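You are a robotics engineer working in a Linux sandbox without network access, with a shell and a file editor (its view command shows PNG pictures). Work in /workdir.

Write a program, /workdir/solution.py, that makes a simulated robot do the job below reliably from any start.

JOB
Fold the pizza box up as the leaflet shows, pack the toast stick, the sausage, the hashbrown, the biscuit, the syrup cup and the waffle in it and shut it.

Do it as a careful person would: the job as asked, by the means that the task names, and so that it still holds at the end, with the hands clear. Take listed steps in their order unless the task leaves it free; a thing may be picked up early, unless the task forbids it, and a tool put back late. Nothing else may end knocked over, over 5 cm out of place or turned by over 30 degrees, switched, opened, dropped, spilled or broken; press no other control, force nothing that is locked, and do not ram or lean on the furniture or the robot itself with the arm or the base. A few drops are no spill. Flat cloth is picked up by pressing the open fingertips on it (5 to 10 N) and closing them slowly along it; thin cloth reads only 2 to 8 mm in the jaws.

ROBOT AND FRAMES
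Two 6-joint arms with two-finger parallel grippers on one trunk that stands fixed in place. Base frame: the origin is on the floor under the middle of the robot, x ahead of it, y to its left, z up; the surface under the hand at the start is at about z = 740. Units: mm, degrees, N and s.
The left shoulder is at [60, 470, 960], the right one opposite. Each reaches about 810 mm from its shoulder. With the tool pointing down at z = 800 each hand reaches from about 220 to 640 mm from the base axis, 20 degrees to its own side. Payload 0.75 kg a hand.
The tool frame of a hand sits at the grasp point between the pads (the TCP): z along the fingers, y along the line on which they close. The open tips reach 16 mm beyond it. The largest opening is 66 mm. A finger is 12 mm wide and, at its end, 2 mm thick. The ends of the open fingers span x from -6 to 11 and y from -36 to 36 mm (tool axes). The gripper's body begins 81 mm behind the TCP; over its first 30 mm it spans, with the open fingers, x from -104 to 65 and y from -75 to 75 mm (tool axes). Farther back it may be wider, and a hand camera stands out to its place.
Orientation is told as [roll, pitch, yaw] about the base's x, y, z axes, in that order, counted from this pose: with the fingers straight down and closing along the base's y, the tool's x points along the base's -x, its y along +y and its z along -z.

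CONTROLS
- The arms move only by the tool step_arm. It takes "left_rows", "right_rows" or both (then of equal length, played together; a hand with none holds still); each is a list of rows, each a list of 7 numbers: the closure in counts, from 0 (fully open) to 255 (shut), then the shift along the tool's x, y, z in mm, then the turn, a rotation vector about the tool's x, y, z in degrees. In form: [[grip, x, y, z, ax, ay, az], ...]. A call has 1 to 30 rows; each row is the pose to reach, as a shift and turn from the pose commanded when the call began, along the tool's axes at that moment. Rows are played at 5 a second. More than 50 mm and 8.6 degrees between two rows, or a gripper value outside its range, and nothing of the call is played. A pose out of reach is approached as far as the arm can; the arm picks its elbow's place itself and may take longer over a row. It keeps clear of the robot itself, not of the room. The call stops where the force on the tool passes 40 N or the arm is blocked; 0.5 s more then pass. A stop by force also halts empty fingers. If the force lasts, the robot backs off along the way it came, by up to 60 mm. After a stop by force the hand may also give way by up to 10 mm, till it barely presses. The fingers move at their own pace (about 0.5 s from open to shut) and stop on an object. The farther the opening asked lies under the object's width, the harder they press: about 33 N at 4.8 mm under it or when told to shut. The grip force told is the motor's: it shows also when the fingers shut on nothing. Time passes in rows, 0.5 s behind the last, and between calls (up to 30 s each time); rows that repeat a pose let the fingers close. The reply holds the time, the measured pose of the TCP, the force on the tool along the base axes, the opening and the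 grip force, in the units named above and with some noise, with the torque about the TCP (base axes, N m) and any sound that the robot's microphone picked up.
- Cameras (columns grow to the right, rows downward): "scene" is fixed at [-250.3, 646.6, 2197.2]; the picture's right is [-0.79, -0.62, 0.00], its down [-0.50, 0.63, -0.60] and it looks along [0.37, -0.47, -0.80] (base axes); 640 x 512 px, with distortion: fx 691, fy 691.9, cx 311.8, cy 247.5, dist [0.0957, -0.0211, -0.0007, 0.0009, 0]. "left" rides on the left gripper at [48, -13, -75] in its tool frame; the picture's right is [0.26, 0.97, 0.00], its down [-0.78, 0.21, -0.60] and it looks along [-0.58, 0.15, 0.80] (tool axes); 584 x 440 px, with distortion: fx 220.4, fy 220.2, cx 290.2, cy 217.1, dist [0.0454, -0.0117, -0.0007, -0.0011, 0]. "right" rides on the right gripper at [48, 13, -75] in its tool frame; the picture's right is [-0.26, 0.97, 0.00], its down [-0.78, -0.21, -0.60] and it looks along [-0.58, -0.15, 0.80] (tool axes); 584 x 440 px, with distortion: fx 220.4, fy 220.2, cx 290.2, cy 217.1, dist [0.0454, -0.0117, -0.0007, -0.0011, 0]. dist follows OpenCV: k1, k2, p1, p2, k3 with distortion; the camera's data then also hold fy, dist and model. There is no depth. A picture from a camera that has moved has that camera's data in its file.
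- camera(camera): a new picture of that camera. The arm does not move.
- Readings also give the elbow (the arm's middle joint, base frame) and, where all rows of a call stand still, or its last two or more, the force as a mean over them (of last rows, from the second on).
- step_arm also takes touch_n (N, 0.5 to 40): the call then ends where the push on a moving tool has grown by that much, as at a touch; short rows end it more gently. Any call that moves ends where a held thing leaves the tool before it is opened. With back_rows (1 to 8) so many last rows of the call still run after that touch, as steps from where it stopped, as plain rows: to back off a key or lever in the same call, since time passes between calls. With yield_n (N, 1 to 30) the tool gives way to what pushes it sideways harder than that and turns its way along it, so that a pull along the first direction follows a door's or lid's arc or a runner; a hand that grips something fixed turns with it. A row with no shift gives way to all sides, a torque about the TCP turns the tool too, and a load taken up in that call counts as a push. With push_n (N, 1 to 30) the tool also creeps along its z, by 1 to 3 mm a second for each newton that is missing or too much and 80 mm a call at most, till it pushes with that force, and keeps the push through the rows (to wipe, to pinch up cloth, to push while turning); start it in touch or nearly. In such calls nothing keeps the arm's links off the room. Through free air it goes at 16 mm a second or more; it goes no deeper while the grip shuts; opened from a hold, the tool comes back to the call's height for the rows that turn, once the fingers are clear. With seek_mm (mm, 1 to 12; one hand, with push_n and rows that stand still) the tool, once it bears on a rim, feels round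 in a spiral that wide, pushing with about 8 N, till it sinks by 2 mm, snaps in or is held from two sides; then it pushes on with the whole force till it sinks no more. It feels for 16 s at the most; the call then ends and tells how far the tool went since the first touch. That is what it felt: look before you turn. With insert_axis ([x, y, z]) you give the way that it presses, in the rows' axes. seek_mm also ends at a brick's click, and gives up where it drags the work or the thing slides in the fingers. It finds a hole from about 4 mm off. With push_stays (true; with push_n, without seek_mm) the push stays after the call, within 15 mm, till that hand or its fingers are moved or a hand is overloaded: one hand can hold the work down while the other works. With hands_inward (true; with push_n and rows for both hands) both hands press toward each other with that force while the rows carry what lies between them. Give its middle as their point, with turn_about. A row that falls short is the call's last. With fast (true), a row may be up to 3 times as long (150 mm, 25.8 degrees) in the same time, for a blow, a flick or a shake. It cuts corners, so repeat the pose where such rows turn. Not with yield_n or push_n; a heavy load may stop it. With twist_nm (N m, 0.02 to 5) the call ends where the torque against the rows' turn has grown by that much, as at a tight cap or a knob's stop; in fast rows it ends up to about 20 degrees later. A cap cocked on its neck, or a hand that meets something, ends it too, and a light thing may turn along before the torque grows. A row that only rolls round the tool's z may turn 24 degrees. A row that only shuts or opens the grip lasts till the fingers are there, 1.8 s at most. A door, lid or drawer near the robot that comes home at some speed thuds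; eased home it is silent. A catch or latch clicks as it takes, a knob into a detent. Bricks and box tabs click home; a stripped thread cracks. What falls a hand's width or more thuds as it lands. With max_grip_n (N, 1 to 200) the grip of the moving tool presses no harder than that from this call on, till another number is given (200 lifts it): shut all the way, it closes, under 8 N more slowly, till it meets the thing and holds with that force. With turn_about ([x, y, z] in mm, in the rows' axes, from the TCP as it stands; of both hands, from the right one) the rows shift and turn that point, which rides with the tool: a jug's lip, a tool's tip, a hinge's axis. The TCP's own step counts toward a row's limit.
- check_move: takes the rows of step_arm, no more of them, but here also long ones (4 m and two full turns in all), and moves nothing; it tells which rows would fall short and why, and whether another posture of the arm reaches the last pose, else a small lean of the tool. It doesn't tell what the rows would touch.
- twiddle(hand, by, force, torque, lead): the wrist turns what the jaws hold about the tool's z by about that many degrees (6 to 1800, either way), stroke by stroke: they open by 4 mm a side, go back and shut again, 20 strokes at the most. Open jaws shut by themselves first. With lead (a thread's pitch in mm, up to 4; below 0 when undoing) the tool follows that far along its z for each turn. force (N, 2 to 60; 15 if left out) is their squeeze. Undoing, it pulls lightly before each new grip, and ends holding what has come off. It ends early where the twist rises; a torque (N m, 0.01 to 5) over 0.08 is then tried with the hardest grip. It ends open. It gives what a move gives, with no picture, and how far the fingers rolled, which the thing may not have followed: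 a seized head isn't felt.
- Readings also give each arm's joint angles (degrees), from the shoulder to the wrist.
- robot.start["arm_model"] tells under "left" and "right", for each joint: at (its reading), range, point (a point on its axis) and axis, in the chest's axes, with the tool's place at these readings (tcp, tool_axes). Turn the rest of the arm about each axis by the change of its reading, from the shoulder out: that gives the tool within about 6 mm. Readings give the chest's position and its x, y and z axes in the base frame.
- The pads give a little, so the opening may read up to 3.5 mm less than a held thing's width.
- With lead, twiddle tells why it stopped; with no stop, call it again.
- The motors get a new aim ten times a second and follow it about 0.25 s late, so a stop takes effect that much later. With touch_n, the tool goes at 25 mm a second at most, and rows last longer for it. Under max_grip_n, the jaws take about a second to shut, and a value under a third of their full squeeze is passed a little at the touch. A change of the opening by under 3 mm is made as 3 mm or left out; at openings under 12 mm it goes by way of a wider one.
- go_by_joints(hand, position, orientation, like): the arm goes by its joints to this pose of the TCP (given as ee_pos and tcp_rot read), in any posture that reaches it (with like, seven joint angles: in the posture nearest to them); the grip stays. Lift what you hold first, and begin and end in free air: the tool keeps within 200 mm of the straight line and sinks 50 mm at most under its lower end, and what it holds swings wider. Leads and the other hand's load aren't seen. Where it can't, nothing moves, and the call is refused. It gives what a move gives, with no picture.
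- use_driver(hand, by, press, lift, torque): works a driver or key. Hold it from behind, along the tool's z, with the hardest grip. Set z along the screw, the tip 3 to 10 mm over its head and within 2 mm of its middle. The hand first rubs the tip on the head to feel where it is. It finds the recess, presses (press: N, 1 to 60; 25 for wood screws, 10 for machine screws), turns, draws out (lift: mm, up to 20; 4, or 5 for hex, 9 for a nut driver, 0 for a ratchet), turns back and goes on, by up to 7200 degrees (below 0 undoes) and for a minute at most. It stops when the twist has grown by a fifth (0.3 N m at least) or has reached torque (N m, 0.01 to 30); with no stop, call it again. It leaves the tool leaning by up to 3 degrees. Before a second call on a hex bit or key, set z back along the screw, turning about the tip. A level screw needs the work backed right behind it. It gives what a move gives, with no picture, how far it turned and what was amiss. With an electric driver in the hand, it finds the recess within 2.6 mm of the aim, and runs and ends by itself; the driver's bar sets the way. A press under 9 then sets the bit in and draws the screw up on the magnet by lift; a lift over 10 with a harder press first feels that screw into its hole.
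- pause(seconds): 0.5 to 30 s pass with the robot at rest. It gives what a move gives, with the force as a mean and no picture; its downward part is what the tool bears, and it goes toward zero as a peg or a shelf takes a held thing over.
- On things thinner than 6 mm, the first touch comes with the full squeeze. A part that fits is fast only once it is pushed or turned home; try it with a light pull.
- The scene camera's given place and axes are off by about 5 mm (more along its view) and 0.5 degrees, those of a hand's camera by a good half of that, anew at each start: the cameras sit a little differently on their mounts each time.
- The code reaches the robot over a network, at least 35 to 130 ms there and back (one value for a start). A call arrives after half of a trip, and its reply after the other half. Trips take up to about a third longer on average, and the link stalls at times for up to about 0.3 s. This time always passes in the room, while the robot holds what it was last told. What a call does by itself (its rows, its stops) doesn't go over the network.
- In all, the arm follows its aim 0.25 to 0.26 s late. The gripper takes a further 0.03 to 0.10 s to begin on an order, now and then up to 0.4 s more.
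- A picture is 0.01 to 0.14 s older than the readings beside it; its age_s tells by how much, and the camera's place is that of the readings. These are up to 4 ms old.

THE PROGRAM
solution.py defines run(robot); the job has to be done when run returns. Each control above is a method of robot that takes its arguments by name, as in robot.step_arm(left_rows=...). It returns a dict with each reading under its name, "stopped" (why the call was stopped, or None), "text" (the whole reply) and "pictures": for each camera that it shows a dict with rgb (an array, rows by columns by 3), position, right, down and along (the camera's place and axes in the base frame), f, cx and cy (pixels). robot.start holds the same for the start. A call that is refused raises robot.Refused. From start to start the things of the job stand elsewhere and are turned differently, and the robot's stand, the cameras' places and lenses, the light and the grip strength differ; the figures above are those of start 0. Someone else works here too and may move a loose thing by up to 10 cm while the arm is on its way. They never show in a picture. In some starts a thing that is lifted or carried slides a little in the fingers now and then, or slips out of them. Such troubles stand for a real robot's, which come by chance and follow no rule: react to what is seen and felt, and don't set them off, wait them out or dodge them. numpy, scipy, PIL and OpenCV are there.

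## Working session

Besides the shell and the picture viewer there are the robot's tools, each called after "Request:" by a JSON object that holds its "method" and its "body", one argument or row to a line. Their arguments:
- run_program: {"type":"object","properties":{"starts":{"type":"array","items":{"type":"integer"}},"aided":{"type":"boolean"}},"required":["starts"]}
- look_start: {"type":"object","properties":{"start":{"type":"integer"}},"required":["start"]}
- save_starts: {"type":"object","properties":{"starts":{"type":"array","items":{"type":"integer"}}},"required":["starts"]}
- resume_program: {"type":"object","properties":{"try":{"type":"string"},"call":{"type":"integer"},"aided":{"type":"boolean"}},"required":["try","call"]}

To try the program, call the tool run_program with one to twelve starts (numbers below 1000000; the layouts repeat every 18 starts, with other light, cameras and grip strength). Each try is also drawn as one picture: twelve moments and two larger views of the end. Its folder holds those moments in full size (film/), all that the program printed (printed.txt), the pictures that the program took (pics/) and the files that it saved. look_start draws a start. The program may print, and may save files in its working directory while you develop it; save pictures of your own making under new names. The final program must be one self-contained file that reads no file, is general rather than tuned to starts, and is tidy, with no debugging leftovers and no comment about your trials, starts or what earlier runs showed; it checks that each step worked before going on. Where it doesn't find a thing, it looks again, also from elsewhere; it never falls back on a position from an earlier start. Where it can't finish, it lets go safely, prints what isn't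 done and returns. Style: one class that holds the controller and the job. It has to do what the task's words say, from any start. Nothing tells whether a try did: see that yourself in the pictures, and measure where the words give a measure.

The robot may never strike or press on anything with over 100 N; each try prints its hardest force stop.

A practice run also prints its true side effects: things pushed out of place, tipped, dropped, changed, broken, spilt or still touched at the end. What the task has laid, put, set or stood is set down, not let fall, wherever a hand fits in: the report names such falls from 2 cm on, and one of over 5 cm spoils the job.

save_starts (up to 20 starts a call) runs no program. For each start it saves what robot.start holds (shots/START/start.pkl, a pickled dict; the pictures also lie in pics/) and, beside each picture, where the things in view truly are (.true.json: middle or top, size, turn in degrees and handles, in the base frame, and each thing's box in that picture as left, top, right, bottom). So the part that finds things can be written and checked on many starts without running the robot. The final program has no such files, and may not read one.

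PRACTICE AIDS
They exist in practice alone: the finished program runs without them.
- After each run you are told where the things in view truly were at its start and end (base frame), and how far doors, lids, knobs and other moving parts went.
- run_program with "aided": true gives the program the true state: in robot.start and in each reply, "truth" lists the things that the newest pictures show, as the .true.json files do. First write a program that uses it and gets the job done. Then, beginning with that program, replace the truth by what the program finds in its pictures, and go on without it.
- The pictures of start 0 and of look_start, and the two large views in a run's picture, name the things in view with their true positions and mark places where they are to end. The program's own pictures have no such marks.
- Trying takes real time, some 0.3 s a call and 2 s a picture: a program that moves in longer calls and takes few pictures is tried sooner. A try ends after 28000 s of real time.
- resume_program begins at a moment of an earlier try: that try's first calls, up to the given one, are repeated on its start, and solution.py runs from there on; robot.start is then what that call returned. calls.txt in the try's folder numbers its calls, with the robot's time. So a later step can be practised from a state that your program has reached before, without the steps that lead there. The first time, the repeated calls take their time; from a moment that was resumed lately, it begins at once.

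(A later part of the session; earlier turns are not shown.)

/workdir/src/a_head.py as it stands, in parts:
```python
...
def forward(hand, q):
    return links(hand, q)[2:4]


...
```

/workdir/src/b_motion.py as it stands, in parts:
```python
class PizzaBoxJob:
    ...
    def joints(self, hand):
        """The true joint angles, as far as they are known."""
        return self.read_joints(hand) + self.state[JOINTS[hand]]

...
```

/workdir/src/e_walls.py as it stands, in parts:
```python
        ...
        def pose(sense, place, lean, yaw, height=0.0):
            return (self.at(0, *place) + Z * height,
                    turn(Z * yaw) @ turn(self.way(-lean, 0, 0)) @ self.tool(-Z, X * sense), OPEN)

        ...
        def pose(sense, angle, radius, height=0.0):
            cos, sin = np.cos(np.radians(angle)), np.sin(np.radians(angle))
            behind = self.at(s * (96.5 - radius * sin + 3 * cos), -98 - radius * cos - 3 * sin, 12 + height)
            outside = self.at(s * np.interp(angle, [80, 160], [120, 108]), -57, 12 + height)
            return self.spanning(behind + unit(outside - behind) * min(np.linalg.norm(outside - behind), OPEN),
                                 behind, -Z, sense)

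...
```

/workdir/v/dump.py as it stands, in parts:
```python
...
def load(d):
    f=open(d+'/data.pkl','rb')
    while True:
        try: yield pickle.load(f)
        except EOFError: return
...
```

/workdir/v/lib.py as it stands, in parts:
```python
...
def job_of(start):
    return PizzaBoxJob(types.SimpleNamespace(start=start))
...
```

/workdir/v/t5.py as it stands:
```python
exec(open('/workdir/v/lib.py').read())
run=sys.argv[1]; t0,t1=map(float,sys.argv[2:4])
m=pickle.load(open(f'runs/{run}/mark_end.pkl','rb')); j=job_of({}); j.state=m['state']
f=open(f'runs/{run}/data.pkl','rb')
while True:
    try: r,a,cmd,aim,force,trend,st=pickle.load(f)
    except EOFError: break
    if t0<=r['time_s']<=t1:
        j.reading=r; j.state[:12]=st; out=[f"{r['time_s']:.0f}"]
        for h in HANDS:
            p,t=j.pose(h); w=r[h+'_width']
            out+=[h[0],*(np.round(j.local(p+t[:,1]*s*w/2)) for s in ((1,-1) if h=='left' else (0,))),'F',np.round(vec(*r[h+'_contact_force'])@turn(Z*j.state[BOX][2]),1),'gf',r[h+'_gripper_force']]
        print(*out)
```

```bash
cd /workdir && cat src/f_food.py
```

```text
    # ------------------------------------------------------------------ finding the foods

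    def solids(self, panels=CREASES, foods=()):
        """These panels and foods as slabs: axes, middles, sizes and corner radii."""
        poses, slabs = panel_poses(self.state), []
        for name in panels:
            low, high = np.min(PANELS[name][3], 0), np.max(PANELS[name][3], 0)
            rotation, shift = poses[name]
            slabs.append((rotation, rotation @ vec(*(low + high) / 2, CARD / 2) + shift, vec(*high - low, CARD), 0))
        for name in foods:
            pose, (size, corner, *_) = self.things[name], THINGS[name]
            slabs.append((turn(Z * pose[3]), pose[:3] + Z * size[2] / 2, size, corner))
        return [np.array(part, float) for part in zip(*slabs)]

    def ground(self, place):
        """The height of what lies under a place: the box's floor, the board or the table."""
        if np.abs(self.local(vec(*place[:2], 0))[:2]).max() < 98:
            return TABLE + CARD
        board, size = self.things["board"], THINGS["board"].size
        return TABLE + size[2] * (outline_distance((vec(*place[:2], 0) - board[:3]) @ turn(Z * board[3]), size, 0) < 0)

    @staticmethod
    def colours(rgb, blur):
        """A picture's redness, yellowness and brightness."""
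        red, green, blue = cv2.split(np.log(cv2.GaussianBlur(rgb.astype(np.float32), (0, 0), blur) + 8))
        return np.stack([red - green, green - blue, green], -1)

    def learn_wood(self, pictures):
        """Notes the colour of the table's wood in a camera's pictures."""
        colours = np.array([self.colours(picture["rgb"], 1.5) for picture in pictures])
        wooden = (colours[..., 0] > 0.25) & (colours[..., 1] > 0.33) & (colours[..., 2] > np.log(50))
        self.wood[pictures[0]["name"]] = np.median(colours[wooden], 0)

    def match(self, name, picture, near, span):
        """The best match, within a span of a place, of a thing that lies at that place's height: score and pose."""
        size, corner, tint, grain, gloss = THINGS[name]
        tint = tint - SHEEN * gloss * (picture["name"] in HANDS)
        scale = 5.0 if name == "board" else 2.5 if span > 200 else 1.25
        half = int(np.hypot(*size[:2]) / 2 / scale) + 5
        origin = near[:2] - span - half * scale
        view = self.top_view(picture, near[2] + size[2] - (9 if name == "sausage" else 2), origin,
                             [2 * (span + half * scale)] * 2, scale)
        colours = np.minimum(self.colours(view, 1.6 / scale) - self.wood[picture["name"]], [0.24, 0.5, 9])
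        alike, wooden = (np.exp(-0.5 * ((miss / spread) ** 2).sum(-1)) for miss, spread in (
            (colours - tint, (0.075, 0.2, 0.45)), (colours, (0.06, 0.09, 0.3))))
        alike *= 1 - wooden
        rough = np.abs(self.colours(view, 1.2 / scale) - self.colours(view, 4 / scale))[..., 2]
        rough = cv2.GaussianBlur(rough, (0, 0), 6 / scale)[half:-half, half:-half]
        unlike = 0.25 * excess(np.abs(np.log((rough + 0.01) / (grain + 0.01))) - 0.45) * (name != "board")
        grid = np.stack(np.meshgrid(*[np.arange(-half, half + 1) * scale] * 2, indexing="ij"), -1)
        best = (-np.inf,)
        for yaw in np.arange(0, symmetry(name), 3 if symmetry(name) > 15 else 15):
            distance = outline_distance(grid @ turn(Z * yaw)[:2, :2], size, corner)
            inside = np.clip(0.5 - distance / scale, 0, 1) * (distance > -28)
            rim = (distance > 1) & (distance < 5 + 2 * scale)
            score = cv2.matchTemplate(np.float32(alike), np.float32(inside / inside.sum() - rim / rim.sum()),
                                      cv2.TM_CCORR) - unlike
            row, column = np.unravel_index(score.argmax(), score.shape)
            best = max(best, (score.max(), yaw, row, column))
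        score, yaw, row, column = best
        return score, vec(*origin + (vec(row, column) + half) * scale, near[2], yaw)

    def sight(self, name, picture, near, span):
        """Looks for a food in a picture, about a place; notes where it lies and tells whether it was seen."""
        score, pose = self.match(name, picture, vec(*near[:2], self.ground(near)), span)
        if pose[2] != self.ground(pose):
            score, pose = self.match(name, picture, vec(*pose[:2], self.ground(pose)), 25)
        self.spotted(name, picture, score, pose)
        seen = score > max(0.2, *(self.match(other, picture, pose, 25)[0] for other in PACKING if other != name))
        if seen:
            self.things[name] = pose
        return seen

    def sight_closely(self, hand, name, near):
        """Looks for a food under a hand. Glare may hide it, so the hand also looks from a little aside."""
        tip, tool = forward(hand, self.aim[hand])
        inward = unit((SHOULDER[hand] - tip) * [1, 1, 0])
        for aside in (0 * Z, 45 * inward + 10 * Z, 25 * inward + 45 * np.cross(Z, inward) + 25 * Z):
            if aside.any():
                self.move(hand, (tip + aside, tool))
            if self.sight(name, self.shoot(hand), near, 125):
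                return
        if not self.sight(name, self.shoot("scene"), near, 125):
            raise Failed(f"the {name} isn't where it was")

    def survey_foods(self, names):
        """Finds the board and these foods anywhere within reach: with the scene camera, else with the left hand's."""
        for hand in HANDS:
            self.park(hand)
        picture, middle = self.shoot("scene"), vec(470, 20, TABLE)
        self.forget(BOX, [6, 6, 2])
        self.observe(picture)
        self.things["board"] = self.match("board", picture, middle, 330)[1]
        missing = [name for name in names if not self.sight(name, picture, middle, 380)]
        tray, board = self.at(0, 0, 0), self.things["board"][:3]
        for place in (tray, (tray + board) / 2, board):
            if missing:
                self.overlook(place)
                picture = self.shoot("left")
                missing = [name for name in missing if not self.sight(name, picture, place, 190)]
        if missing:
            raise Failed(f"the {missing[0]} can't be found")

    def overlook(self, place):
        """Brings the left hand's camera over a place, or as near to it as it gets."""
        radial = (place - SHOULDER["left"]) * [1, 1, 0]
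        tip = SHOULDER["left"] + unit(radial) * np.clip(np.linalg.norm(radial) + 15, 330, 625)
        heading = np.degrees(np.arctan2(radial[1], radial[0]))
        self.travel("left", vec(max(tip[0], BEAM + 90), tip[1], TABLE + 150),
                    turn(Z * heading) @ turn(Y * -16) @ DOWN, OPEN)

    # ------------------------------------------------------------------ packing

    @staticmethod
    def holding(name, pose, grip, height=0.0):
        """The hand's pose when it holds a food: turned about it, leaning along it and rolled across it."""
        (yaw, lean, roll), (_, width, thickness) = grip, THINGS[name].size
        tool = turn(Z * (pose[3] + yaw)) @ turn(X * roll) @ turn(Y * lean) @ DOWN
        lowest = 4 + abs(lean) / 14 + abs(tool[2, 1]) * width / 2
        return pose[:3] + Z * (thickness / 2 + height) + tool[:, 2] * (thickness / 2 - lowest) / -tool[2, 2], tool

    def grips(self, hand, name, pose, spare):
        """For each lean, a hand's cheapest grip on a food at a pose, with its cost. The jaws are that much
        wider than the food."""
        solids = self.solids(foods=[other for other in PACKING if other != name])
        width = THINGS[name].size[1]
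        rolls = np.array([0, 1, -1] if symmetry(name) > 15 else [0]) * min(350 / width, 13)

        def cost(grip):
            tip, tool = self.holding(name, pose, grip)
            strain = self.strain(hand, [(tip, tool), (vec(*tip[:2], CARRY + 4), tool)], alone=True)
            if strain == np.inf:
                return strain
            gap = clearance(*arm_balls(hand, inverse(hand, tip, tool), min(width + spare, OPEN)), solids)
            return strain / 2 + abs(grip[1]) / 4 + 35 * bool(grip[2]) + 6 * excess(2 - gap) + 15 * excess(-3 - gap)

        return {lean: min((cost(grip), grip) for grip in product(range(0, 360, symmetry(name)), [lean], rolls))
                for lean in (0, 12, -12, 22, -22, 32, -32, 40)}

    @staticmethod
    def core(name, pose):
        """Balls that fill a food at a pose: their middles and their radius."""
        length, width, height = THINGS[name].size
        return pose[:3] + Z * height / 2 + np.outer([-1, 0, 1], turn(Z * pose[3])[:, 0] * (length - width) / 2), width / 2

    def stopovers(self, name):
        """Free poses between the arms, where one can set a food down for the other."""
        length, width, _ = THINGS[name].size
        solids = self.solids(foods=[other for other in PACKING if other != name])
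        places = sorted(product(range(280, 600, 30), range(-240, 241, 30)),
                        key=lambda place: max(np.hypot(*(place - SHOULDER[hand][:2])) for hand in HANDS))
        found = []
        for place, yaw in product(places, range(0, symmetry(name), 45)):
            pose, axes = vec(*place, self.ground(place), yaw), turn(Z * yaw)
            corners = [pose[:3] + axes @ vec(a * (length / 2 + 4), b * (width / 2 + 14), 0) for a, b in product((1, -1), (1, -1))]
            firm = pose[2] > TABLE or min(on_map(self.room, np.array(corners)).min(), on_map(self.support, np.array(corners)).min() - 25) > 0
            if firm and all(self.ground(corner) == pose[2] for corner in corners) and clearance(*self.core(name, pose), solids) > 14:
                found.append(pose)
                if len(found) == 30:
                    break
        return found

    def slot(self, name):
        return vec(*self.at(*PACKING[name], CARD), self.state[BOX][2])

    def plan_transfer(self, name, waiting):
        """The cheapest way of bringing a food to its place, or to a stopover from which it can be brought there.
        There is none while another waiting food lies in that place."""
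        def grips(pose, spare):
            return {hand: self.grips(hand, name, pose, spare) for hand in HANDS}

        def best(takes, puts, goal):
            return min((Transfer(cost + puts[hand][lean][0], name, hand, grip, puts[hand][lean][1], goal)
                        for hand in HANDS for lean, (cost, grip) in takes[hand].items()), key=lambda plan: plan.cost)

        if any(clearance(*self.core(name, self.slot(name)), self.solids((), [other])) < 3 for other in waiting if other != name):
            return Transfer(np.inf, name, *[None] * 4)
        takes, puts = grips(self.things[name], 16), grips(self.slot(name), 7)
        plans = [best(takes, puts, self.slot(name))]
        if plans[0].cost > 40 + sum(min(cost for hand in HANDS for cost, _ in ways[hand].values()) for ways in (takes, puts)):
            for pose in self.stopovers(name):
                there = grips(pose, 16)
                first = best(takes, there, pose)
                plans.append(first._replace(cost=first.cost + 40 + best(there, puts, pose).cost))
        return min(plans, key=lambda plan: plan.cost)

    def next_transfer(self, names):
        """The plan for the first of these foods that is easy to pack, else for the easiest."""
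        plans = []
        for name in names:
            plans.append(self.plan_transfer(name, names))
            if plans[-1].cost < 190:
                break
        plan = min(plans, key=lambda plan: plan.cost)
        if plan.cost == np.inf:
            raise Failed(f"the {plan.name} is out of reach")
        return plan

    def pick_up(self, plan):
        """Takes a food, unless the hand's camera shows that it doesn't lie where the plan has it; tells which."""
        name, hand = plan.name, plan.hand
        expected, width = self.things[name], THINGS[name].size[1]
        tip, tool = self.holding(name, expected, plan.take)
        self.travel(hand, vec(*tip[:2], CARRY + 4), tool, OPEN, height=CARRY + 4)
        self.sight_closely(hand, name, expected)
        pose = self.things[name]
        pose[3] = expected[3] + wrap(pose[3] - expected[3], symmetry(name)) * (symmetry(name) > 15)
        holding = partial(self.holding, name, pose, plan.take)
        if np.linalg.norm(pose[:3] - expected[:3]) > 12 or abs(pose[3] - expected[3]) > 10 or not self.reaches(hand, *holding(), 1):
            return False
        self.move(hand, (*holding(45), min(width + 18, OPEN)), holding(26), speed=12)
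        self.settle(hand)
        self.move(hand, holding(), speed=7)
        self.settle(hand, tries=2)
        self.squeeze = 4.0
        self.grip(hand, 0, rows=6)
        self.tell("gripped " + name, hand)
        if abs(self.opening(hand) - width) > 8:
            raise Failed(f"the {name} isn't between the fingers")
        self.carrying = True
        return True

    def carry(self, hand, pose, name, grip):
        """Brings the food that a hand holds over a pose, sets it down there and rises."""
        holding = partial(self.holding, name, pose, grip)
        tip, tool = holding()
        self.travel(hand, vec(*tip[:2], CARRY), tool, height=CARRY)
        self.move(hand, holding(55), holding(30), speed=12)
        self.settle(hand)
        self.move(hand, holding(1.5), speed=6)
        self.settle(hand, tries=2)
        self.tell("lowered " + name, hand)
        self.carrying, self.things[name] = False, pose
        self.grip(hand, min(self.opening(hand) + 8, OPEN), rows=3)
        self.move(hand, holding(26), speed=7)
        self.move(hand, holding(55), (*holding(CARRY - pose[2]), OPEN), speed=15)

    def transfer(self, plan):
        """Carries a food to its place in the box or to a stopover, and sees where it has come to lie; tells
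        whether it was set down. On trouble, a food that is still held goes back to where it came from."""
        _, name, hand, take, put, goal = plan
        if not self.pick_up(plan):
            return False
        origin = self.things[name]
        try:
            self.move(hand, self.holding(name, origin, take, 20), speed=7)
            self.carry(hand, goal, name, put)
        except Failed:
            if self.carrying and self.opening(hand) > THINGS[name].size[1] - 10:
                self.carry(hand, origin, name, take)
            raise
        finally:
            self.carrying = False
        self.sight_closely(hand, name, goal)
        return True

    def packed(self, name, tolerance):
        """Whether a food lies that near to its place, and clear of where the wings and the flap go."""
        pose, (size, corner, *_) = self.things[name], THINGS[name]
        axes = turn(Z * (pose[3] - self.state[BOX][2]))[:2, :2]
        extent = np.abs(axes) @ (vec(*size[:2]) / 2 - corner) + corner
        return (np.linalg.norm(pose[:2] - self.slot(name)[:2]) < tolerance
                and np.all(np.abs(self.local(pose[:3])[:2] + [0, 4]) + extent < [84, 93]))

    def pack(self):
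        """Packs the foods one by one. Before each, the box and the waiting foods are looked for anew."""
        tries, laid = dict.fromkeys(PACKING, 0), set()

        def waiting():
            return [name for name in PACKING if name not in laid or not self.packed(name, 10 if tries[name] < 4 else 25)]

        def pack_next():
            self.survey_foods(waiting())
            if waiting():
                plan = self.next_transfer(waiting())
                self.log("plan", round(plan.cost), plan.name, plan.hand, vec(*plan.take), vec(*plan.put), self.local(plan.goal[:3]))
                tries[plan.name] += 1
                laid.discard(plan.name)
                if self.transfer(plan):
                    laid.add(plan.name)
            if not waiting():
                self.park("right")
                self.overlook(self.at(0, 0, 0))
                picture = self.shoot("left")
                for name in PACKING:
                    self.sight(name, picture, self.things[name], 30)

        while waiting():
            if max(tries[name] for name in waiting()) > 6:
                raise Failed(f"the {max(waiting(), key=tries.get)} isn't packed")
            self.attempt(pack_next, tries=4)
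```

```bash
cd /workdir && cat src/d_fold.py
```

```text
    # ------------------------------------------------------------------ folding

    def opening(self, hand="right"):
        return self.reading[hand + "_width"]

    def fingertips(self, hand, sense):
        """Where the pinning fingertip and the working one are."""
        tip, tool = self.pose(hand)
        half = tool[:, 1] * sense * self.opening(hand) / 2
        return tip - half, tip + half

    @staticmethod
    def spanning(pinning, working, down, sense):
        """The pose and opening with the fingertips at two points and the fingers about along `down`."""
        across = unit(working - pinning)
        along = unit(down - across * (down @ across))
        return ((pinning + working) / 2, np.array([np.cross(across * sense, along), across * sense, along]).T,
                np.linalg.norm(working - pinning))

    def crease(self, name, along):
        """A crease that lies on the table, with the hand's easiest way of standing astride it."""
        parent, (x, y), axis, _ = PANELS[name]
        y -= 3.4 * (name == "inner")
        origin, out = self.at(*vec(x, y, 0) + np.abs(axis) * along), self.way(*np.cross(Z, axis))
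        tilts = (0, 10, -10, 18, -18) if self.angle(name) > FLAT else (0,)
        aside = np.cross(Z, out) * 19 * (name in ("inner", "flap"))  # centres the gripper's body between the walls
        options = [Crease(origin + aside * sense, out, sense, tilt, lean)
                   for sense in (1, -1) for tilt in tilts for lean in (STEEPEST, 36, 24)]
        return min(options, key=lambda crease: abs(crease.tilt) / 3 - 4 * crease.lean + self.strain(
            "right", [self.astride(crease, 5, CARD, lean, 50) for lean in np.linspace(-5, crease.lean, 7)]))

    @staticmethod
    def astride(crease, inset, height, lean, width):
        """The pose with one fingertip that far inside a crease and that high, the other outside it."""
        lean = turn(np.cross(crease.out, Z) * lean)
        across, along = lean @ crease.out, lean @ turn(crease.out * crease.tilt) @ -Z
        side = np.cross(across * crease.sense, along)
        lift = TIP_THICKNESS * max(across[2], 0) + TIP_WIDTH / 2 * abs(side[2])
        return (crease.origin - crease.out * inset + Z * (height + lift) + across * width / 2,
                np.array([side, across * crease.sense, along]).T, width)

    def inset(self, crease):
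        """How far inside the crease the pinning fingertip is."""
        return (crease.origin - self.fingertips("right", crease.sense)[0]) @ crease.out

    def pin(self, crease, inset):
        """Feels for the table with one fingertip and pins the card with the other; returns the lean at
        which the first just clears the table."""
        low = OPEN * np.sin(np.radians(5))
        self.press("right", self.astride(crease, inset, low, -5, OPEN), 12)
        table = self.fingertips("right", crease.sense)[1][2]
        self.bear("right", [self.astride(crease, inset, CARD, lean, OPEN) for lean in (-2.6, 0)], -Z * PIN)
        card = self.fingertips("right", crease.sense)[0][2]
        self.tell(f"table {table - TABLE:.2f} card {card - table:.2f}")
        return np.degrees((table + 0.6 - card) / (OPEN - 4))

    def pinned(self, crease, inset, steps, push=PIN, pull=0.0, tighter=0.0, speed=7.0):
        """With one fingertip pressed on the card, goes through these leans and openings. A pull inward
        takes the squeeze off that fingertip, so that it doesn't slide."""
        self.bear("right", [(*self.astride(crease, inset, CARD, lean, width)[:2], width - tighter)
                            for lean, width in steps], -Z * push - crease.out * pull, speed)

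    def follow(self, crease, inset):
        """The crease where it lies now that the card has gone along with the pinning fingertip."""
        shift = (self.fingertips("right", crease.sense)[0] + crease.out * inset - crease.origin) * [1, 1, 0]
        self.state[BOX][:2] += (crease.out * (shift @ crease.out))[:2]
        self.force["right"][:2] = self.load["right"][:2]
        return crease._replace(origin=crease.origin + shift)

    def pinch(self, crease, inset, lean, span, length, push):
        """Shuts the jaws from that span on; tells whether they stop at the panel's edge. A steep
        panel doesn't stop them: it rises along the outer finger."""
        while span > inset + 0.35 * length:
            self.pinned(crease, inset, [(lean, span - 5 * (lean > 20))] * 2, push, pull=2, tighter=10, speed=60)
            self.tell(f"pinch {span:.1f} inset {self.inset(crease):.1f}")
            if self.opening() > span - 8:
                return True
            span = self.opening() - 1
        return False

    def roll(self, crease, inset, leans, length, push):
        """The outer fingertip, which holds the panel's edge, lifts it as the hand rolls over the pinning one."""
        held = self.opening()
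        angle = np.arccos(min((held - inset) / length, 1))
        ahead = angle + np.arcsin(inset / length * np.sin(np.radians(leans)))
        spans = held + length * (np.cos(ahead) - np.cos(angle)) - inset * (1 - np.cos(np.radians(leans)))
        self.pinned(crease, inset, zip(leans, spans), push, pull=2, tighter=10, speed=60)
        self.peek(f"rolled {leans[-1]:.0f} {spans[-1]:.1f} inset {self.inset(crease):.1f}")

    def raise_panel(self, name, crease, length):
        """Takes a low panel's edge with one fingertip and rolls it up; one that gets steep is shut farther."""
        angle = self.angle(name)
        inset, level = min(OPEN - 4 - length * np.cos(np.radians(angle)), 16), -1.5
        self.move("right", self.astride(crease, inset, 12, level if angle > FLAT else -5, OPEN), speed=15)
        self.settle("right")
        if angle > FLAT:
            self.press("right", self.astride(crease, inset, CARD, level, OPEN), PIN)
            self.squeeze, push = 8.5, PIN + 2
        else:
            level = self.pin(crease, inset) - 0.4  # the fingertip holds best at the very foot of the edge
            self.squeeze, push = 13.0, PIN + 9
            self.pinned(crease, inset, [(level, OPEN)] * 2, push)
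        inset = self.inset(crease)
        self.disturb(name, min(angle + 24, 60))
        lean, steep = level, True
        if self.pinch(crease, inset, level, inset + length * np.cos(np.radians(angle)), length, push):
            lean = crease.lean
            start = [level + 1, level + 3] if angle > FLAT else np.linspace(level + 0.3, 1, 5)
            self.roll(crease, inset, np.r_[start, np.linspace(3.5, lean, 12)], length, push)
            steep = angle > 15 and not self.pinch(crease, inset, lean, self.opening() - 1, length, push)
        if steep and angle > 15:
            self.squeeze = 12.0
            self.pinned(crease, inset, [(max(lean, 20), inset + 6), (crease.lean, 0.67 * inset + 2)], 12,
                        tighter=6, speed=4)
            self.peek("leant")
            self.pinned(crease, inset, [(crease.lean * 0.65, inset + 12), (0, inset + 32)], 8, speed=7)
        else:
            self.pinned(crease, inset, [(max(lean - 5, level), (self.opening() + OPEN) / 2),
                                        (max(lean - 12, level), OPEN), (level, OPEN)], 11, speed=60)
        return self.follow(crease, inset)

    @staticmethod
    def reaching(inset, angle):
        """The lean and opening that put the outer fingertip on a panel that stands at that angle."""
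        a, radius = np.radians(angle), 0.7 * inset
        out = inset + TIP_THICKNESS + radius * np.cos(a) + CARD / 2 * np.sin(a)
        up = radius * np.sin(a) - CARD / 2 * (1 + np.cos(a))
        return np.degrees(np.arctan2(up, out)), np.hypot(out, up) - TIP_THICKNESS

    def flatten(self, name, crease, length, last):
        """Pins the card as far inside a raised panel as the jaws span, and holds the panel bent over to an angle."""
        inset = min(length + 4, OPEN - length * np.cos(np.radians(self.angle(name))) - 6)
        self.move("right", self.astride(crease, inset, 60, -1, OPEN), self.astride(crease, inset, 8, -1, OPEN), speed=15)
        self.settle("right")
        self.press("right", self.astride(crease, inset, CARD, -1, OPEN), PIN)
        inset = self.inset(crease)
        self.disturb(name, lasting(last, HOLD))
        sweep = [self.reaching(inset, angle) for angle in np.linspace(85, last, 7)]
        self.squeeze = 15.0
        self.pinned(crease, inset, sweep, PIN + 3, speed=6)
        self.peek(f"swept {last:.0f} inset {inset:.1f} {self.inset(crease):.1f}")
        self.call("pause", seconds=HOLD)
        self.pinned(crease, inset, sweep[-2::-1] + [(0, OPEN)], 8, speed=6)
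        return self.follow(crease, inset)

    def stand_up(self, name, along):
        """Raises a flat panel and bends it over so far that it springs back to about upright."""
        length, wanted, least, last = STANDING[name.split()[-1]]
        for count in range(9):
            inset = 18 + 32 * (self.state[FOLD[name]] > 45)
            hover = self.astride(self.crease(name, along), inset, 62, 0, OPEN)
            self.travel("right", *hover, height=TABLE + (62 if count else 110))
            try:
                self.look()
            except Failed:
                self.relocate()
                self.travel("right", *hover)
            angle, crease = self.angle(name), self.crease(name, along)
            self.log("crease", name, along, crease.sense, crease.tilt, crease.lean, round(angle))
            if angle >= least:
                return
            if angle < 45:
                crease = self.raise_panel(name, crease, length)
            else:
                last = min(last + (wanted - angle) / 0.65 * (angle > 72), 178)
                crease = self.flatten(name, crease, length, last)
            inset, width = self.inset(crease), self.width["right"]
            self.move("right", self.astride(crease, inset, 8, 0, width),
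                      self.astride(crease, inset + (OPEN - width) / 2, 14, 0, OPEN), speed=15)
        raise Failed(f"the {name} panel doesn't stand")

    def retreat(self, hand):
        """Stops pressing, lets go, turns the hand upright over its lower fingertip and lifts it clear."""
        self.squeeze = 200.0
        tip, tool = self.pose(hand)
        self.aim[hand], self.effort[hand], self.width[hand] = self.joints(hand), np.zeros(6), self.opening(hand)
        half = tool[:, 1] * np.copysign(0.5, tool[2, 1])
        lower, wide = tip - half * self.opening(hand) + Z * 4, np.clip(self.opening(hand) + 15, 30, OPEN)
        upright = turn(unit(np.cross(tool[:, 2], -Z)) * max(np.degrees(np.arccos(-tool[2, 2])) - 8, 0))
        if not self.reaches(hand, tip + Z * 95, upright @ tool, 2):
            upright = np.eye(3)
        self.move(hand, (tip + Z, tool), (tip + Z * 2.5, tool), (tip + Z * 4, tool), (lower + half * wide, tool, wide),
                  speed=4)
        tip = lower + upright @ half * wide
        self.move(hand, (tip, upright @ tool), (tip + Z * excess(TABLE + 95 - tip[2]), upright @ tool), speed=20)

    def let_go(self):
        for hand in HANDS:
            if self.pose(hand)[0][2] < TABLE + 65:
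                self.retreat(hand)

    def attempt(self, step, *arguments, tries=6):
        """Does a step; where it goes wrong, lets go, finds the box anew and tries again."""
        for count in range(tries):
            try:
                if count:
                    self.relocate()
                return step(*arguments)
            except Failed as trouble:
                self.log("RETRY", step.__name__, trouble)
                self.let_go()
                if count == tries - 1:
                    raise

    def fold_all(self, fold, cost, ways):
        """Folds some panels, the easiest first; a way is a panel's name and where to work on it."""
        tried = dict.fromkeys(ways, 0)

        def fold_easiest():
            left = list(tried)
            way = left[self.make_room(*[lambda spot, way=way: cost(*way, spot) + 8 * tried[way] for way in left])]
            tried[way] += 1
            fold(*way)
            return way[0]

        while tried:
            done = self.attempt(fold_easiest)
            tried = {way: count for way, count in tried.items() if way[0] != done}
            self.mark(done.replace(" ", "_"))

    def ear_cost(self, name, corner, spot):
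        pin = spot(corner[0] * 76, corner[1] * 60)
        return self.upright_cost(pin, 140) + 5 * excess(40 - on_map(self.support, pin))

    def fold_ear(self, name, corner):
        """One fingertip pins the floor near the corner while the hand turns and shuts the ear against it."""
        s, e = corner

        def pose(sense, heading, width, height=0.0):
            across = self.way(-s * np.sin(np.radians(heading)), e * np.cos(np.radians(heading)), 0.05)
            pinning = self.at(s * 76, e * 66, CARD + height)
            return self.spanning(pinning, pinning + unit(across) * width, -Z, sense)

        sweep = ((-58, OPEN), (-27, 60), (-8, 53), (14, 35), (33, 18), (52, CARD + 2))
        pose = partial(pose, min((1, -1), key=lambda sense: self.strain("right", [pose(sense, *step) for step in sweep])))
        self.travel("right", *pose(*sweep[0], 62))
        self.settle("right")
        self.move("right", pose(*sweep[0], 8), speed=14)
        self.press("right", pose(*sweep[0]), PIN)
        self.disturb(name, 74 + 8 * (e > 0))
        self.squeeze = 20.0
        self.bear("right", [pose(*step) for step in sweep[1:]], -Z * PIN)
        self.peek("ear over")
        if e > 0:
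            self.call("pause", seconds=HOLD)
        self.bear("right", [pose(45, 30), pose(40, OPEN)], -Z * 12, speed=9)
        self.peek("ear free")
        self.move("right", pose(40, OPEN, 10), pose(40, OPEN, 70), speed=25)
        self.relocate()
        if self.angle(name) < 55:
            raise Failed(f"the {name} isn't folded in")
```

```bash
cd /workdir && cat src/c_vision.py
```

```text
    # ------------------------------------------------------------------ seeing

    def shoot(self, name):
        """A new picture, with the joint angles and the mount of the camera that took it."""
        picture = dict(self.call("camera", camera=name)["pictures"][name], name=name)
        if name in HANDS:
            tip, tool = self.read_pose(name)
            picture["joints"] = self.read_joints(name)
            picture["mount"] = ((picture["position"] - tip) @ tool, tool.T @ camera_axes(picture))
            picture["opening"] = self.reading[name + "_width"]
        return picture

    def camera_pose(self, picture, state=None):
        """The camera's true place and axes."""
        state = self.state if state is None else state
        name = picture["name"]
        if name == "scene":
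            return picture["position"] + state[SCENE][:3], turn(state[SCENE][3:]) @ camera_axes(picture)
        tip, tool = forward(name, picture["joints"] + state[JOINTS[name]])
        tool = turn(state[WOBBLE][3:]) @ tool @ turn(state[MOUNT[name]])
        place, axes = picture["mount"]
        return tip + state[WOBBLE][:3] + tool @ (place + self.camera_shift[name]), tool @ axes

    def project(self, picture, points, state=None):
        place, axes = self.camera_pose(picture, state)
        return pixels(picture, (points - place) @ axes)

    def sight_fingers(self, pictures):
        """Finds how a hand's camera sits, from the edges of the open fingers in its pictures."""
        lines = []
        for s in (-1, 1):
            lines += [((2.5, 33 * s, 0), (-3.5, 33 * s, 0), Z), ((-5.6, 33 * s, -4.7), (-9.6, 33 * s, -57.7), -X),
                      ((6.05, 37.6 * s, -4.7), (10.9, 46.9 * s, -27.7), Y * s)]
        points = np.concatenate([np.linspace(a, b, 8) for a, b, _ in lines])
        ways = np.repeat([unit(vec(*b) - vec(*a)) for a, b, _ in lines], 8, 0)
        outs = np.repeat([out for _, _, out in lines], 8, 0)
        first = pictures[0]
        red = np.mean([cv2.GaussianBlur(p["rgb"][..., 0].astype(np.float32), (0, 0), 0.7) for p in pictures], 0)
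        place, axes = first["mount"]
        shift = vec(0, 0, -1.7)

        def seen(offset, at=points):
            return pixels(first, (at - place - offset) @ axes)

        for span in (18, 10, 5, 3):
            spot = seen(shift)
            normal = unit(seen(shift, points + ways) - spot)[:, ::-1] * [-1, 1]
            normal *= np.sign(((seen(shift, points + outs) - spot) * normal).sum(1))[:, None]
            steps = np.arange(-span - 2, span + 2.01, 0.25)
            line = sample(red, spot[:, None] + steps[:, None] * normal[:, None])
            rise = (line[:, 12:-4] - line[:, 4:-12]) / (line[:, :-16] + 30)
            found = rise.max(1) > 0.25
            target = spot + steps[8:-8][rise.argmax(1), None] * normal
            for _ in range(5):
                miss = ((target - seen(shift)) * normal).sum(1)
                slope = np.stack([((seen(shift + d) - seen(shift)) * normal).sum(1) for d in np.eye(3)], 1)
                weight = found / (1 + (miss / max(0.5, span / 5)) ** 2)
                shift = shift + np.linalg.solve(slope.T @ (slope * weight[:, None]) + np.eye(3) / 50,
                                                slope.T @ (weight * miss) - shift / 50)
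        self.camera_shift[first["name"]] = shift

    def calibrate(self, pictures):
        """Learns how a hand and its camera sit, from views of the box."""
        self.sight_fingers(pictures)
        self.learn_wood(pictures)
        good = 0
        for picture in pictures:
            with suppress(Failed):
                self.observe(picture)
                good += 1
        if good < 3:
            raise Failed(f"the {pictures[0]['name']} hand's camera doesn't see the box")

    def top_view(self, picture, height, corner, size, scale):
        """The picture as seen from straight above at that height; rows run along x, columns along y."""
        x, y = np.meshgrid(*(corner[i] + np.arange(0, size[i], scale) for i in (0, 1)), indexing="ij")
        place, axes = self.camera_pose(picture)
        points = (np.stack([x, y, np.full_like(x, height)], -1) - place) @ axes
        spot = pixels(picture, points).astype(np.float32)
        spot[np.hypot(points[..., 0], points[..., 1]) > 1.8 * points[..., 2]] = -9
        return cv2.remap(picture["rgb"], spot[..., 0], spot[..., 1], cv2.INTER_LINEAR)

    def find_blank(self, picture):
        """Finds the flat blank anywhere on the table; tells how well it matches, from 0 to 1."""
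        corner, scale, half = vec(-250, -1150), 5.0, 72
        view = self.top_view(picture, TABLE + CARD, corner, (1400, 2100), scale).astype(np.float32)
        warmth = np.log((view[..., 0] + 8) / (view[..., 2] + 8))
        card = ((warmth < 0.42) & (view[..., 2] > 85)).astype(np.float32)
        wood = ((warmth > 0.55) & (view[..., 0] > 60)).astype(np.float32)
        middle = vec(0, -90, 0)
        best = (-1,)
        for yaw in range(-180, 180, 3):
            shape = np.zeros((2 * half + 1,) * 2, np.uint8)
            for *_, outline in PANELS.values():
                points = (np.c_[outline, np.zeros(len(outline))] - middle) @ turn(Z * yaw).T / scale + half
                cv2.fillPoly(shape, [np.round(points[:, 1::-1]).astype(np.int32)], 1)
            rim = cv2.dilate(shape, np.ones((7, 7))) - shape
            score = cv2.matchTemplate(card - wood, np.float32(shape / shape.sum() - 0.5 * rim / rim.sum()),
                                      cv2.TM_CCORR) / 1.5
            row, column = np.unravel_index(score.argmax(), score.shape)
            best = max(best, (score.max(), yaw, row, column))
        score, yaw, row, column = best
        self.state[BOX] = [*(corner + (vec(row, column) + half) * scale - (turn(Z * yaw) @ middle)[:2]), yaw]
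        self.forget(BOX, [15, 15, 3])
        return score

    def map_table(self, pictures):
        """Maps how far each place lies from the table's rim and from the things that stand on it."""
        views = [self.top_view(picture, TABLE, MAP_CORNER, MAP_SIZE, MAP_STEP) for picture in pictures]
        blank = np.zeros(views[0].shape[:2], np.uint8)
        for *_, outline in PANELS.values():
            corners = np.array([self.at(x, y, 0)[:2] for x, y in outline])
            cv2.fillPoly(blank, [np.int32((corners - MAP_CORNER)[:, ::-1] / MAP_STEP + 0.5)], 1)
        around = cv2.dilate(blank, np.ones((21, 21))) > blank
        table = cv2.dilate(blank, np.ones((5, 5)))
        for view in views:
            red, green, blue = cv2.split(cv2.GaussianBlur(view.astype(np.float32), (0, 0), 0.7) + 8)
            hue, warm = np.log(red / green), np.log(red / blue) > 0.42
            table |= (warm & (red > 0.6 * np.median(red[around & warm]))
                      & (np.abs(hue - np.median(hue[around & warm])) < 0.17))
        parts = cv2.connectedComponents(cv2.morphologyEx(table, cv2.MORPH_OPEN, np.ones((7, 7))))[1]
        table = parts == np.median(parts[blank > 0])
        unseen = cv2.dilate(np.uint8(~views[0].any(-1)), np.ones((5, 5))) > 0
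        free = table | unseen & (depth_map(table) > -70)
        free[:int(np.median(table[:, blank.any(0)].argmax(0))) + 6] = True
        self.room, self.support = depth_map(free), depth_map(table)

    def forget(self, where, spread):
        """Widens the doubt about a part of the state."""
        index = np.atleast_1d(np.arange(STATE_SIZE)[where])
        self.covariance[index, index] += np.square(spread)

    def edge_points(self, state, local):
        poses = panel_poses(state)
        points = np.zeros_like(local)
        for name, (rotation, shift) in poses.items():
            mine = EDGE_PANEL == name
            points[mine] = local[mine] @ rotation.T + shift
        return points

    def hidden(self, eye, points, state):
        """Which of the box's edge points don't show: on a flat crease, or behind a food or another panel."""
        covered = (EDGE_FOLD >= 0) & (state[EDGE_FOLD] < 60)
        for name, pose in self.things.items():
            if name in PACKING:
                size, corner = THINGS[name][:2]
                for height in (pose[2] + 3, pose[2] + size[2]):
                    share = (height - eye[2]) / (points[:, 2] - eye[2])
                    hit = (eye + (points - eye) * share[:, None] - pose[:3]) @ turn(Z * pose[3])
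                    covered |= (share > 0) & (share < 1.05) & (outline_distance(hit, size, corner) < 8)
        for name, (rotation, shift) in panel_poses(state).items():
            a, b = (eye - shift) @ rotation - Z * CARD / 2, (points - shift) @ rotation - Z * CARD / 2
            crosses = (a[2] * b[:, 2] < 0) & (np.abs(b[:, 2]) > CARD / 2 + 0.5) & (EDGE_PANEL != name)
            outline = np.float32(PANELS[name][3])
            for i in np.flatnonzero(crosses & ~covered):
                hit = a + (b[i] - a) * a[2] / (a[2] - b[i, 2])
                covered[i] = cv2.pointPolygonTest(outline, (hit[0], hit[1]), True) > -3
        return covered

    @staticmethod
    def tints(picture):
        """The picture's blue, in which card is bright, and its warmth, in which wood is."""
        rgb = cv2.GaussianBlur(picture["rgb"].astype(np.float32), (0, 0), 0.7)
        return rgb[..., 2], np.log((rgb[..., 0] + 8) / (rgb[..., 2] + 8))

    def search(self, picture, panels, step):
        """The state with the box moved, by some steps of that many mm, to where its outline best parts card from wood."""
        blue, warmth = self.tints(picture)
        card, wood = (warmth < 0.42) & (blue > 55), warmth > 0.55
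        eye, axes = self.camera_pose(picture)
        points = self.edge_points(self.state, EDGE_PLACE + Z * CARD / 2)
        out = self.edge_points(self.state, EDGE_PLACE + Z * CARD / 2 + EDGE_OUT) - points
        pick = np.flatnonzero(~self.hidden(eye, points, self.state) & np.isin(EDGE_PANEL, panels))[::2]
        ray = unit(points - eye)
        out = unit(out - ray * (out * ray).sum(1, keepdims=True))
        margin = (0.7 * step + 2 * np.linalg.norm(points - eye, axis=1) / picture["f"])[:, None]
        steps = np.arange(-10, 11)
        shifts = np.stack(np.meshgrid(steps, steps, [0]), -1).reshape(-1, 1, 3)
        middle, best = self.at(0, 0, 0), (-np.inf,)
        for yaw in np.arange(-8, 9) * 0.35 * step:
            spots = []
            for side in (-1, 1):
                moved = ((points + side * margin * out)[pick] - middle) @ turn(Z * yaw).T + middle + shifts * step
                ahead = (moved - eye) @ axes
                spot = np.round(pixels(picture, ahead)).astype(int)
                inside = np.all((spot >= 0) & (spot < card.shape[::-1]), -1) & in_view(ahead)
                spots.append((spot[..., 1] * inside, spot[..., 0] * inside))
            score = ((card[spots[0]] & wood[spots[1]]).sum(1) - 0.5 * (wood[spots[0]] & inside).sum(1)
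                     - 0.5 * np.linalg.norm(shifts[:, 0], axis=1) - 1.5 * abs(yaw) / step)
            best = max(best, (score.max(), *shifts[score.argmax(), 0, :2] * step, yaw))
        state = self.state.copy()
        state[BOX] += best[1:]
        return state

    def silhouette(self, picture, state, panels):
        """The part of the picture that these panels cover, less a narrow rim."""
        eye, axes = self.camera_pose(picture, state)
        poses, mask = panel_poses(state), np.zeros(picture["rgb"].shape[:2], np.uint8)
        for name in panels:
            corners, (rotation, shift) = np.array(PANELS[name][3]), poses[name]
            rim = np.concatenate(np.linspace(corners, np.roll(corners, -1, 0), 12, axis=1))
            ahead = (rim @ rotation[:, :2].T + shift - eye) @ axes
            if in_view(ahead).sum() > 2:
                cv2.fillPoly(mask, [np.int32(pixels(picture, ahead[in_view(ahead)]) + 0.5)], 1)
        return np.float32(cv2.erode(mask, np.ones((5, 5))))

    def fit_edges(self, picture, state, prior, panels):
        """Fits the state, from a guess, to the cut edges of these panels."""
        blue, warmth = self.tints(picture)
        trust = np.linalg.inv(self.covariance)
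        loose = np.diag(self.covariance) > 1e-4
        for limit in (24, 14, 8, 5, 3, 3):
            eye, axes = self.camera_pose(picture, state)
            floor = self.edge_points(state, EDGE_PLACE)
            up = self.edge_points(state, EDGE_PLACE + Z) - floor
            local = EDGE_PLACE + np.outer(((eye - floor) * up).sum(1) > 0, Z * CARD)

            def seen(state, at=local):
                return self.project(picture, self.edge_points(state, at), state)

            spot = seen(state)
            normal = unit(seen(state, local + EDGE_WAY) - spot)[:, ::-1] * [-1, 1]
            normal *= np.sign(((seen(state, local + EDGE_OUT) - spot) * normal).sum(1))[:, None]
            slope = np.zeros((len(spot), STATE_SIZE))
            slope[:, loose] = np.stack([((seen(state + d) - spot) * normal).sum(1) / 0.01
                                        for d in np.eye(STATE_SIZE)[loose] * 0.01], 1)
            points = self.edge_points(state, local)
            visible = (np.isin(EDGE_PANEL, panels) & in_view((points - eye) @ axes) & ~self.hidden(eye, points, state)
                       & np.all((spot > 4) & (spot < vec(*blue.shape[::-1]) - 5), 1))
            doubt = np.sqrt(np.einsum("ij,jk,ik->i", slope, self.covariance, slope))
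            span = np.minimum(limit, 3 + 3 * doubt)[:, None]
            steps = np.arange(-limit - 4, limit + 4.01, 0.5)
            where = spot[:, None] + steps[:, None] * normal[:, None]
            b, w = sample(blue, where), sample(warmth, where)
            steps = steps[8:-8]
            fall = b[:, 6:-10] - b[:, 10:-6]
            card_ends = (w[:, 2:-14] < 0.42) & (b[:, 2:-14] > 55) & (np.maximum(w[:, 13:-3], w[:, 16:]) > w[:, 2:-14] + 0.25)
            score = fall * card_ends * (np.abs(steps) <= span) * (1 - 0.3 * (steps / span) ** 2)
            k, i = score[:, 1:-1].argmax(1) + 1, np.arange(len(spot))
            before, peak, after = fall[i, k - 1], fall[i, k], fall[i, k + 1]
            usable = visible & (score[i, k] > 12) & (peak >= before) & (peak >= after)
            miss = steps[k] + 0.25 * (before - after) / np.minimum(before - 2 * peak + after, -1e-6)
            step = np.zeros(STATE_SIZE)
            for round_ in range(6):
                noise = max(0.5, limit / (3 + 1.5 * round_))
                weight = usable * 0.2 / noise ** 2 / (1 + ((miss - slope @ step) / noise) ** 2) ** 2
                posterior = np.linalg.inv(slope.T @ (slope * weight[:, None]) + trust)
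                step = posterior @ (slope.T @ (weight * miss) - trust @ (state - prior))
            state = state + step
        wrong = (visible & (w[:, :6].min(1) > 0.55) & (b[:, :6].min(1) > 15)
                 & (sample(self.silhouette(picture, state, panels), where[:, 2]) > 0.5))
        return Fit(state, (posterior + posterior.T) / 2, (usable & (np.abs(miss - slope @ step) < 1.2)).sum(), wrong.sum())

    def observe(self, picture):
        """Corrects the state by a picture of the box, trying several guesses where the doubt is wide."""
        self.state[WOBBLE] = 0
        self.covariance[WOBBLE, :] = self.covariance[:, WOBBLE] = 0
        self.forget(WOBBLE, [0.7, 0.7, 0.7, 0.2, 0.2, 0.2])
        for index in FOLD.values():  # a standing panel may have crept
            self.covariance[index, index] = max(self.covariance[index, index], 5 * (self.state[index] > 20))
        doubt = np.sqrt(np.diag(self.covariance))
        unsure = [name for name in CREASES if doubt[FOLD[name]] > 10]
        panels = [name for name in PANELS if not any(name in family(other) for other in unsure)]
        guesses = [self.state] + [self.search(picture, panels, step)
                                  for step, least in ((3.5, 1), (11.0, 10)) if doubt[BOX][2] > least]

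        def best_of(fits):
            return max(fits, key=lambda fit: fit.right - fit.wrong)

        best = best_of(self.fit_edges(picture, guess, self.state, panels) for guess in guesses)
        for name in unsure:
            panels += [name] + [other for other in family(name) if other not in unsure]
            guesses = np.tile([best.state, self.state], (5, 1, 1))
            guesses[1:, :, FOLD[name]] = [[0], [35], [65], [90]]
            best = best_of(self.fit_edges(picture, guess, prior, panels) for guess, prior in guesses)
        self.seen(picture, best)
        if best.right < 16 + 3 * best.wrong:
            raise Failed("the box isn't where it was")
        self.state, self.covariance = best.state, best.covariance

    # ------------------------------------------------------------------ the box's frame

    def at(self, x, y, z):
        """A point of the box's frame in the base frame."""
        return turn(Z * self.state[BOX][2]) @ vec(x, y, z) + vec(*self.state[BOX][:2], TABLE)

    def way(self, x, y, z):
        return turn(Z * self.state[BOX][2]) @ vec(x, y, z)

    def local(self, point):
        return (point - self.at(0, 0, 0)) @ turn(Z * self.state[BOX][2])

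    def tool(self, along, closing):
        """Tool axes with the fingers along one direction of the box's frame, closing along another."""
        z = unit(self.way(*along))
        x = unit(np.cross(self.way(*closing), z))
        return np.array([x, np.cross(z, x), z]).T
```

```bash
cd /workdir && python3 v/t5.py 073_start12 1495 1521; cat v/lib.py; cat exp/common.py; cat v/mockall.py
```

```text
1502 l [54. 13.  7.] [-8. -5.  8.] F [-0.3  1.  22.2] gf 0.2 r [ -46. -198.  144.] F [1.7 0.1 1.6] gf 14.4
1504 l [54. 13.  7.] [-8. -5.  8.] F [-0.2  0.2 22.7] gf 0.0 r [ -47. -196.  143.] F [-0.3 -0.2 -1.3] gf 0.0
1506 l [54. 13.  7.] [-8. -5.  8.] F [-0.3 -0.3 22. ] gf 0.1 r [ -47. -168.  207.] F [ 0.2 -0.8 -1.5] gf 0.0
1508 l [52. 15.  8.] [-10.  -3.   9.] F [ 0.2 -2.5  2.7] gf 0.1 r [ -47. -168.  207.] F [-0.2 -0.1 -1.3] gf 0.0
1509 l [57. 25. 63.] [-4.  5. 66.] F [ 1.8 -1.1 -0.2] gf 0.1 r [ -47. -168.  207.] F [-0.1 -0.4 -1.1] gf 0.1
1514 l [-101.  573.  254.] [-96. 509. 254.] F [ 3.1 -0.2  0.2] gf 0.0 r [ -46. -168.  208.] F [ 0.7 -0.7  0.3] gf 0.1
1520 l [-102.  573.  253.] [-96. 508. 253.] F [ 2.2 -0.1  0.5] gf 0.0 r [-158. -634.  321.] F [ 1.5 -2.   1.7] gf 0.0
import glob,pickle,sys,json,types
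exec(''.join(open(f).read()+'\n' for f in sorted(glob.glob('/workdir/src/[a-x]_*.py'))))
np.set_printoptions(suppress=True, precision=2, linewidth=200)
def job_of(start):
    return PizzaBoxJob(types.SimpleNamespace(start=start))
def shot(run, k=0):
    f=sorted(glob.glob(f'/workdir/runs/{run}/shot*.pkl'))[k] if isinstance(k,int) else f'/workdir/runs/{run}/shot{k}.pkl'
    pic,state,cov,shift,truth,calls=pickle.load(open(f,'rb'))
    j=job_of({}); j.state,j.covariance,j.camera_shift=state,cov,shift
    return j,pic,truth
def truth_of(k):
    d=json.load(open(glob.glob(f'/workdir/shots/{k}/pics/*scene.true.json')[0]))
    return {t['name']:t for t in (d if isinstance(d,list) else d['things'])}
"""Dry run of the whole job on the saved layouts. usage: mockall.py '[layouts]'"""
import sys,os,types,pickle,random,io,contextlib
os.makedirs('/tmp/mock',exist_ok=True)
src=open('/workdir/v/mock.py').read()
exec(open('/workdir/v/g5.py').read().split("if __name__")[0]); layout_=layout
LAY={k:layout(k) for k in eval(sys.argv[1])}
os.chdir('/tmp/mock')
exec(open('/workdir/solution.py').read())
exec(src[src.index('class Mock'):src.index('m=pickle.load')])
class M(Mock):
    def survey_right(self): pass
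    def mark(self,n): self.log('MARK',n); self.notes.append((n,self.state[BOX].copy()))
    def latch_front(self,*a): self.clicks=2; super().latch_front(*a)
    def sight(self,*a): return True
    def pack(self): pickle.dump(self.state,open(f'state{k}.pkl','wb')) if len(sys.argv)>2 else super().pack()
    def shift(self,*a): self.shifts+=1; super().shift(*a)
    def match(self,name,*a): return 0.5,self.things[name].copy()
    def log(self,*a):
        super().log(*a)
        if a[0] in('front','pin tray','wing','shut','RETRY','plan'): self.out.append(a)
for k,l in LAY.items():
    random.seed(k)
    st=pickle.load(open(f'/workdir/shots/{k}/start.pkl','rb'))
    j=M(types.SimpleNamespace(start=st,Refused=KeyboardInterrupt)); j.logfile=open(f'log{k}.txt','w',buffering=1); j.notes=[]; j.out=[]; j.shifts=0
    j.state,j.room,j.support,j.things=l.state,l.room,l.support,l.things; j.truth={}
    for h in HANDS: j.anchor(h)
    j.play({h:j.track(h,[(PARKED[h],DOWN)],45) for h in HANDS})
    try: j.run()
    except Exception: print(traceback.format_exc()[-300:])
    def d(n,y):
        b=dict(j.notes).get(n)
        return '-' if b is None else f"{b.astype(int)} {np.linalg.norm(b[:2]+turn(Z*b[2])[:2,1]*y-SHOULDER['left'][:2]):.0f}"
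    print(k,'t',int(j.reading['time_s']),'shifts',j.shifts,'front',d('ready',101),'back',d('stage7',101),
          *[f"{a[0]}:{' '.join(str(round(x)) if isinstance(x,float) and x<1e9 else str(x) for x in a[1:])}" for a in j.out if a[0] in ('shut','RETRY')][:3],'|',*[f"{a[2][:2]}{a[3][0].upper()}{a[1]}" for a in j.out if a[0]=='plan'],flush=True)
```

```bash
cd /workdir && cat > v/t6.py <<'E'
exec(open('/workdir/v/lib.py').read())
run=sys.argv[1]; t0,t1=map(float,sys.argv[2:4]); h=sys.argv[4]
m=pickle.load(open(f'runs/{run}/mark_end.pkl','rb')); j=job_of({}); j.state=m['state']
f=open(f'runs/{run}/data.pkl','rb')
while True:
    try: r,a,cmd,aim,force,trend,st=pickle.load(f)
    except EOFError: break
    if t0<=r['time_s']<=t1 and h+'_rows' in a:
        j.reading=r; j.state[:12]=st
        print(r['time_s'],len(a[h+'_rows']),'is',np.round(j.pose(h)[0]),'aim',np.round(forward(h,aim[h])[0]),'dq',aim[h]-j.joints(h),r[h+'_contact_force'])
E
python3 v/t6.py 073_start12 1440 1521 left; grep -n "pin tray" runs/073_start12/log.txt; ls runs/073_start12/film
```

```text
1507.6 5 is [391. -67. 748.] aim [394. -67. 753.] dq [-0.13 -0.42 -0.03 -0.1  -0.18 -0.97] [0.1, -2.5, 2.7]
1509.4 6 is [396. -58. 804.] aim [394. -67. 820.] dq [ 0.74 -1.12 -0.42  0.06 -0.3  -2.5 ] [1.8, -1.2, -0.2]
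1514.1 20 is [291. 472. 994.] aim [ 290.  470. 1000.] dq [ 0.56 -1.26 -0.21 -0.13  0.24 -2.33] [3.1, -0.3, 0.2]
6:[640 1341s] pin tray (1, (30, 5.0), 38, 10)
00_1317s.png
01_1318s.png
02_1318s.png
03_1399s.png
04_1478s.png
05_1478s.png
06_1520s.png
07_1520s.png
08_1601s.png
09_1624s.png
10_1624s.png
11_1624s.png
```

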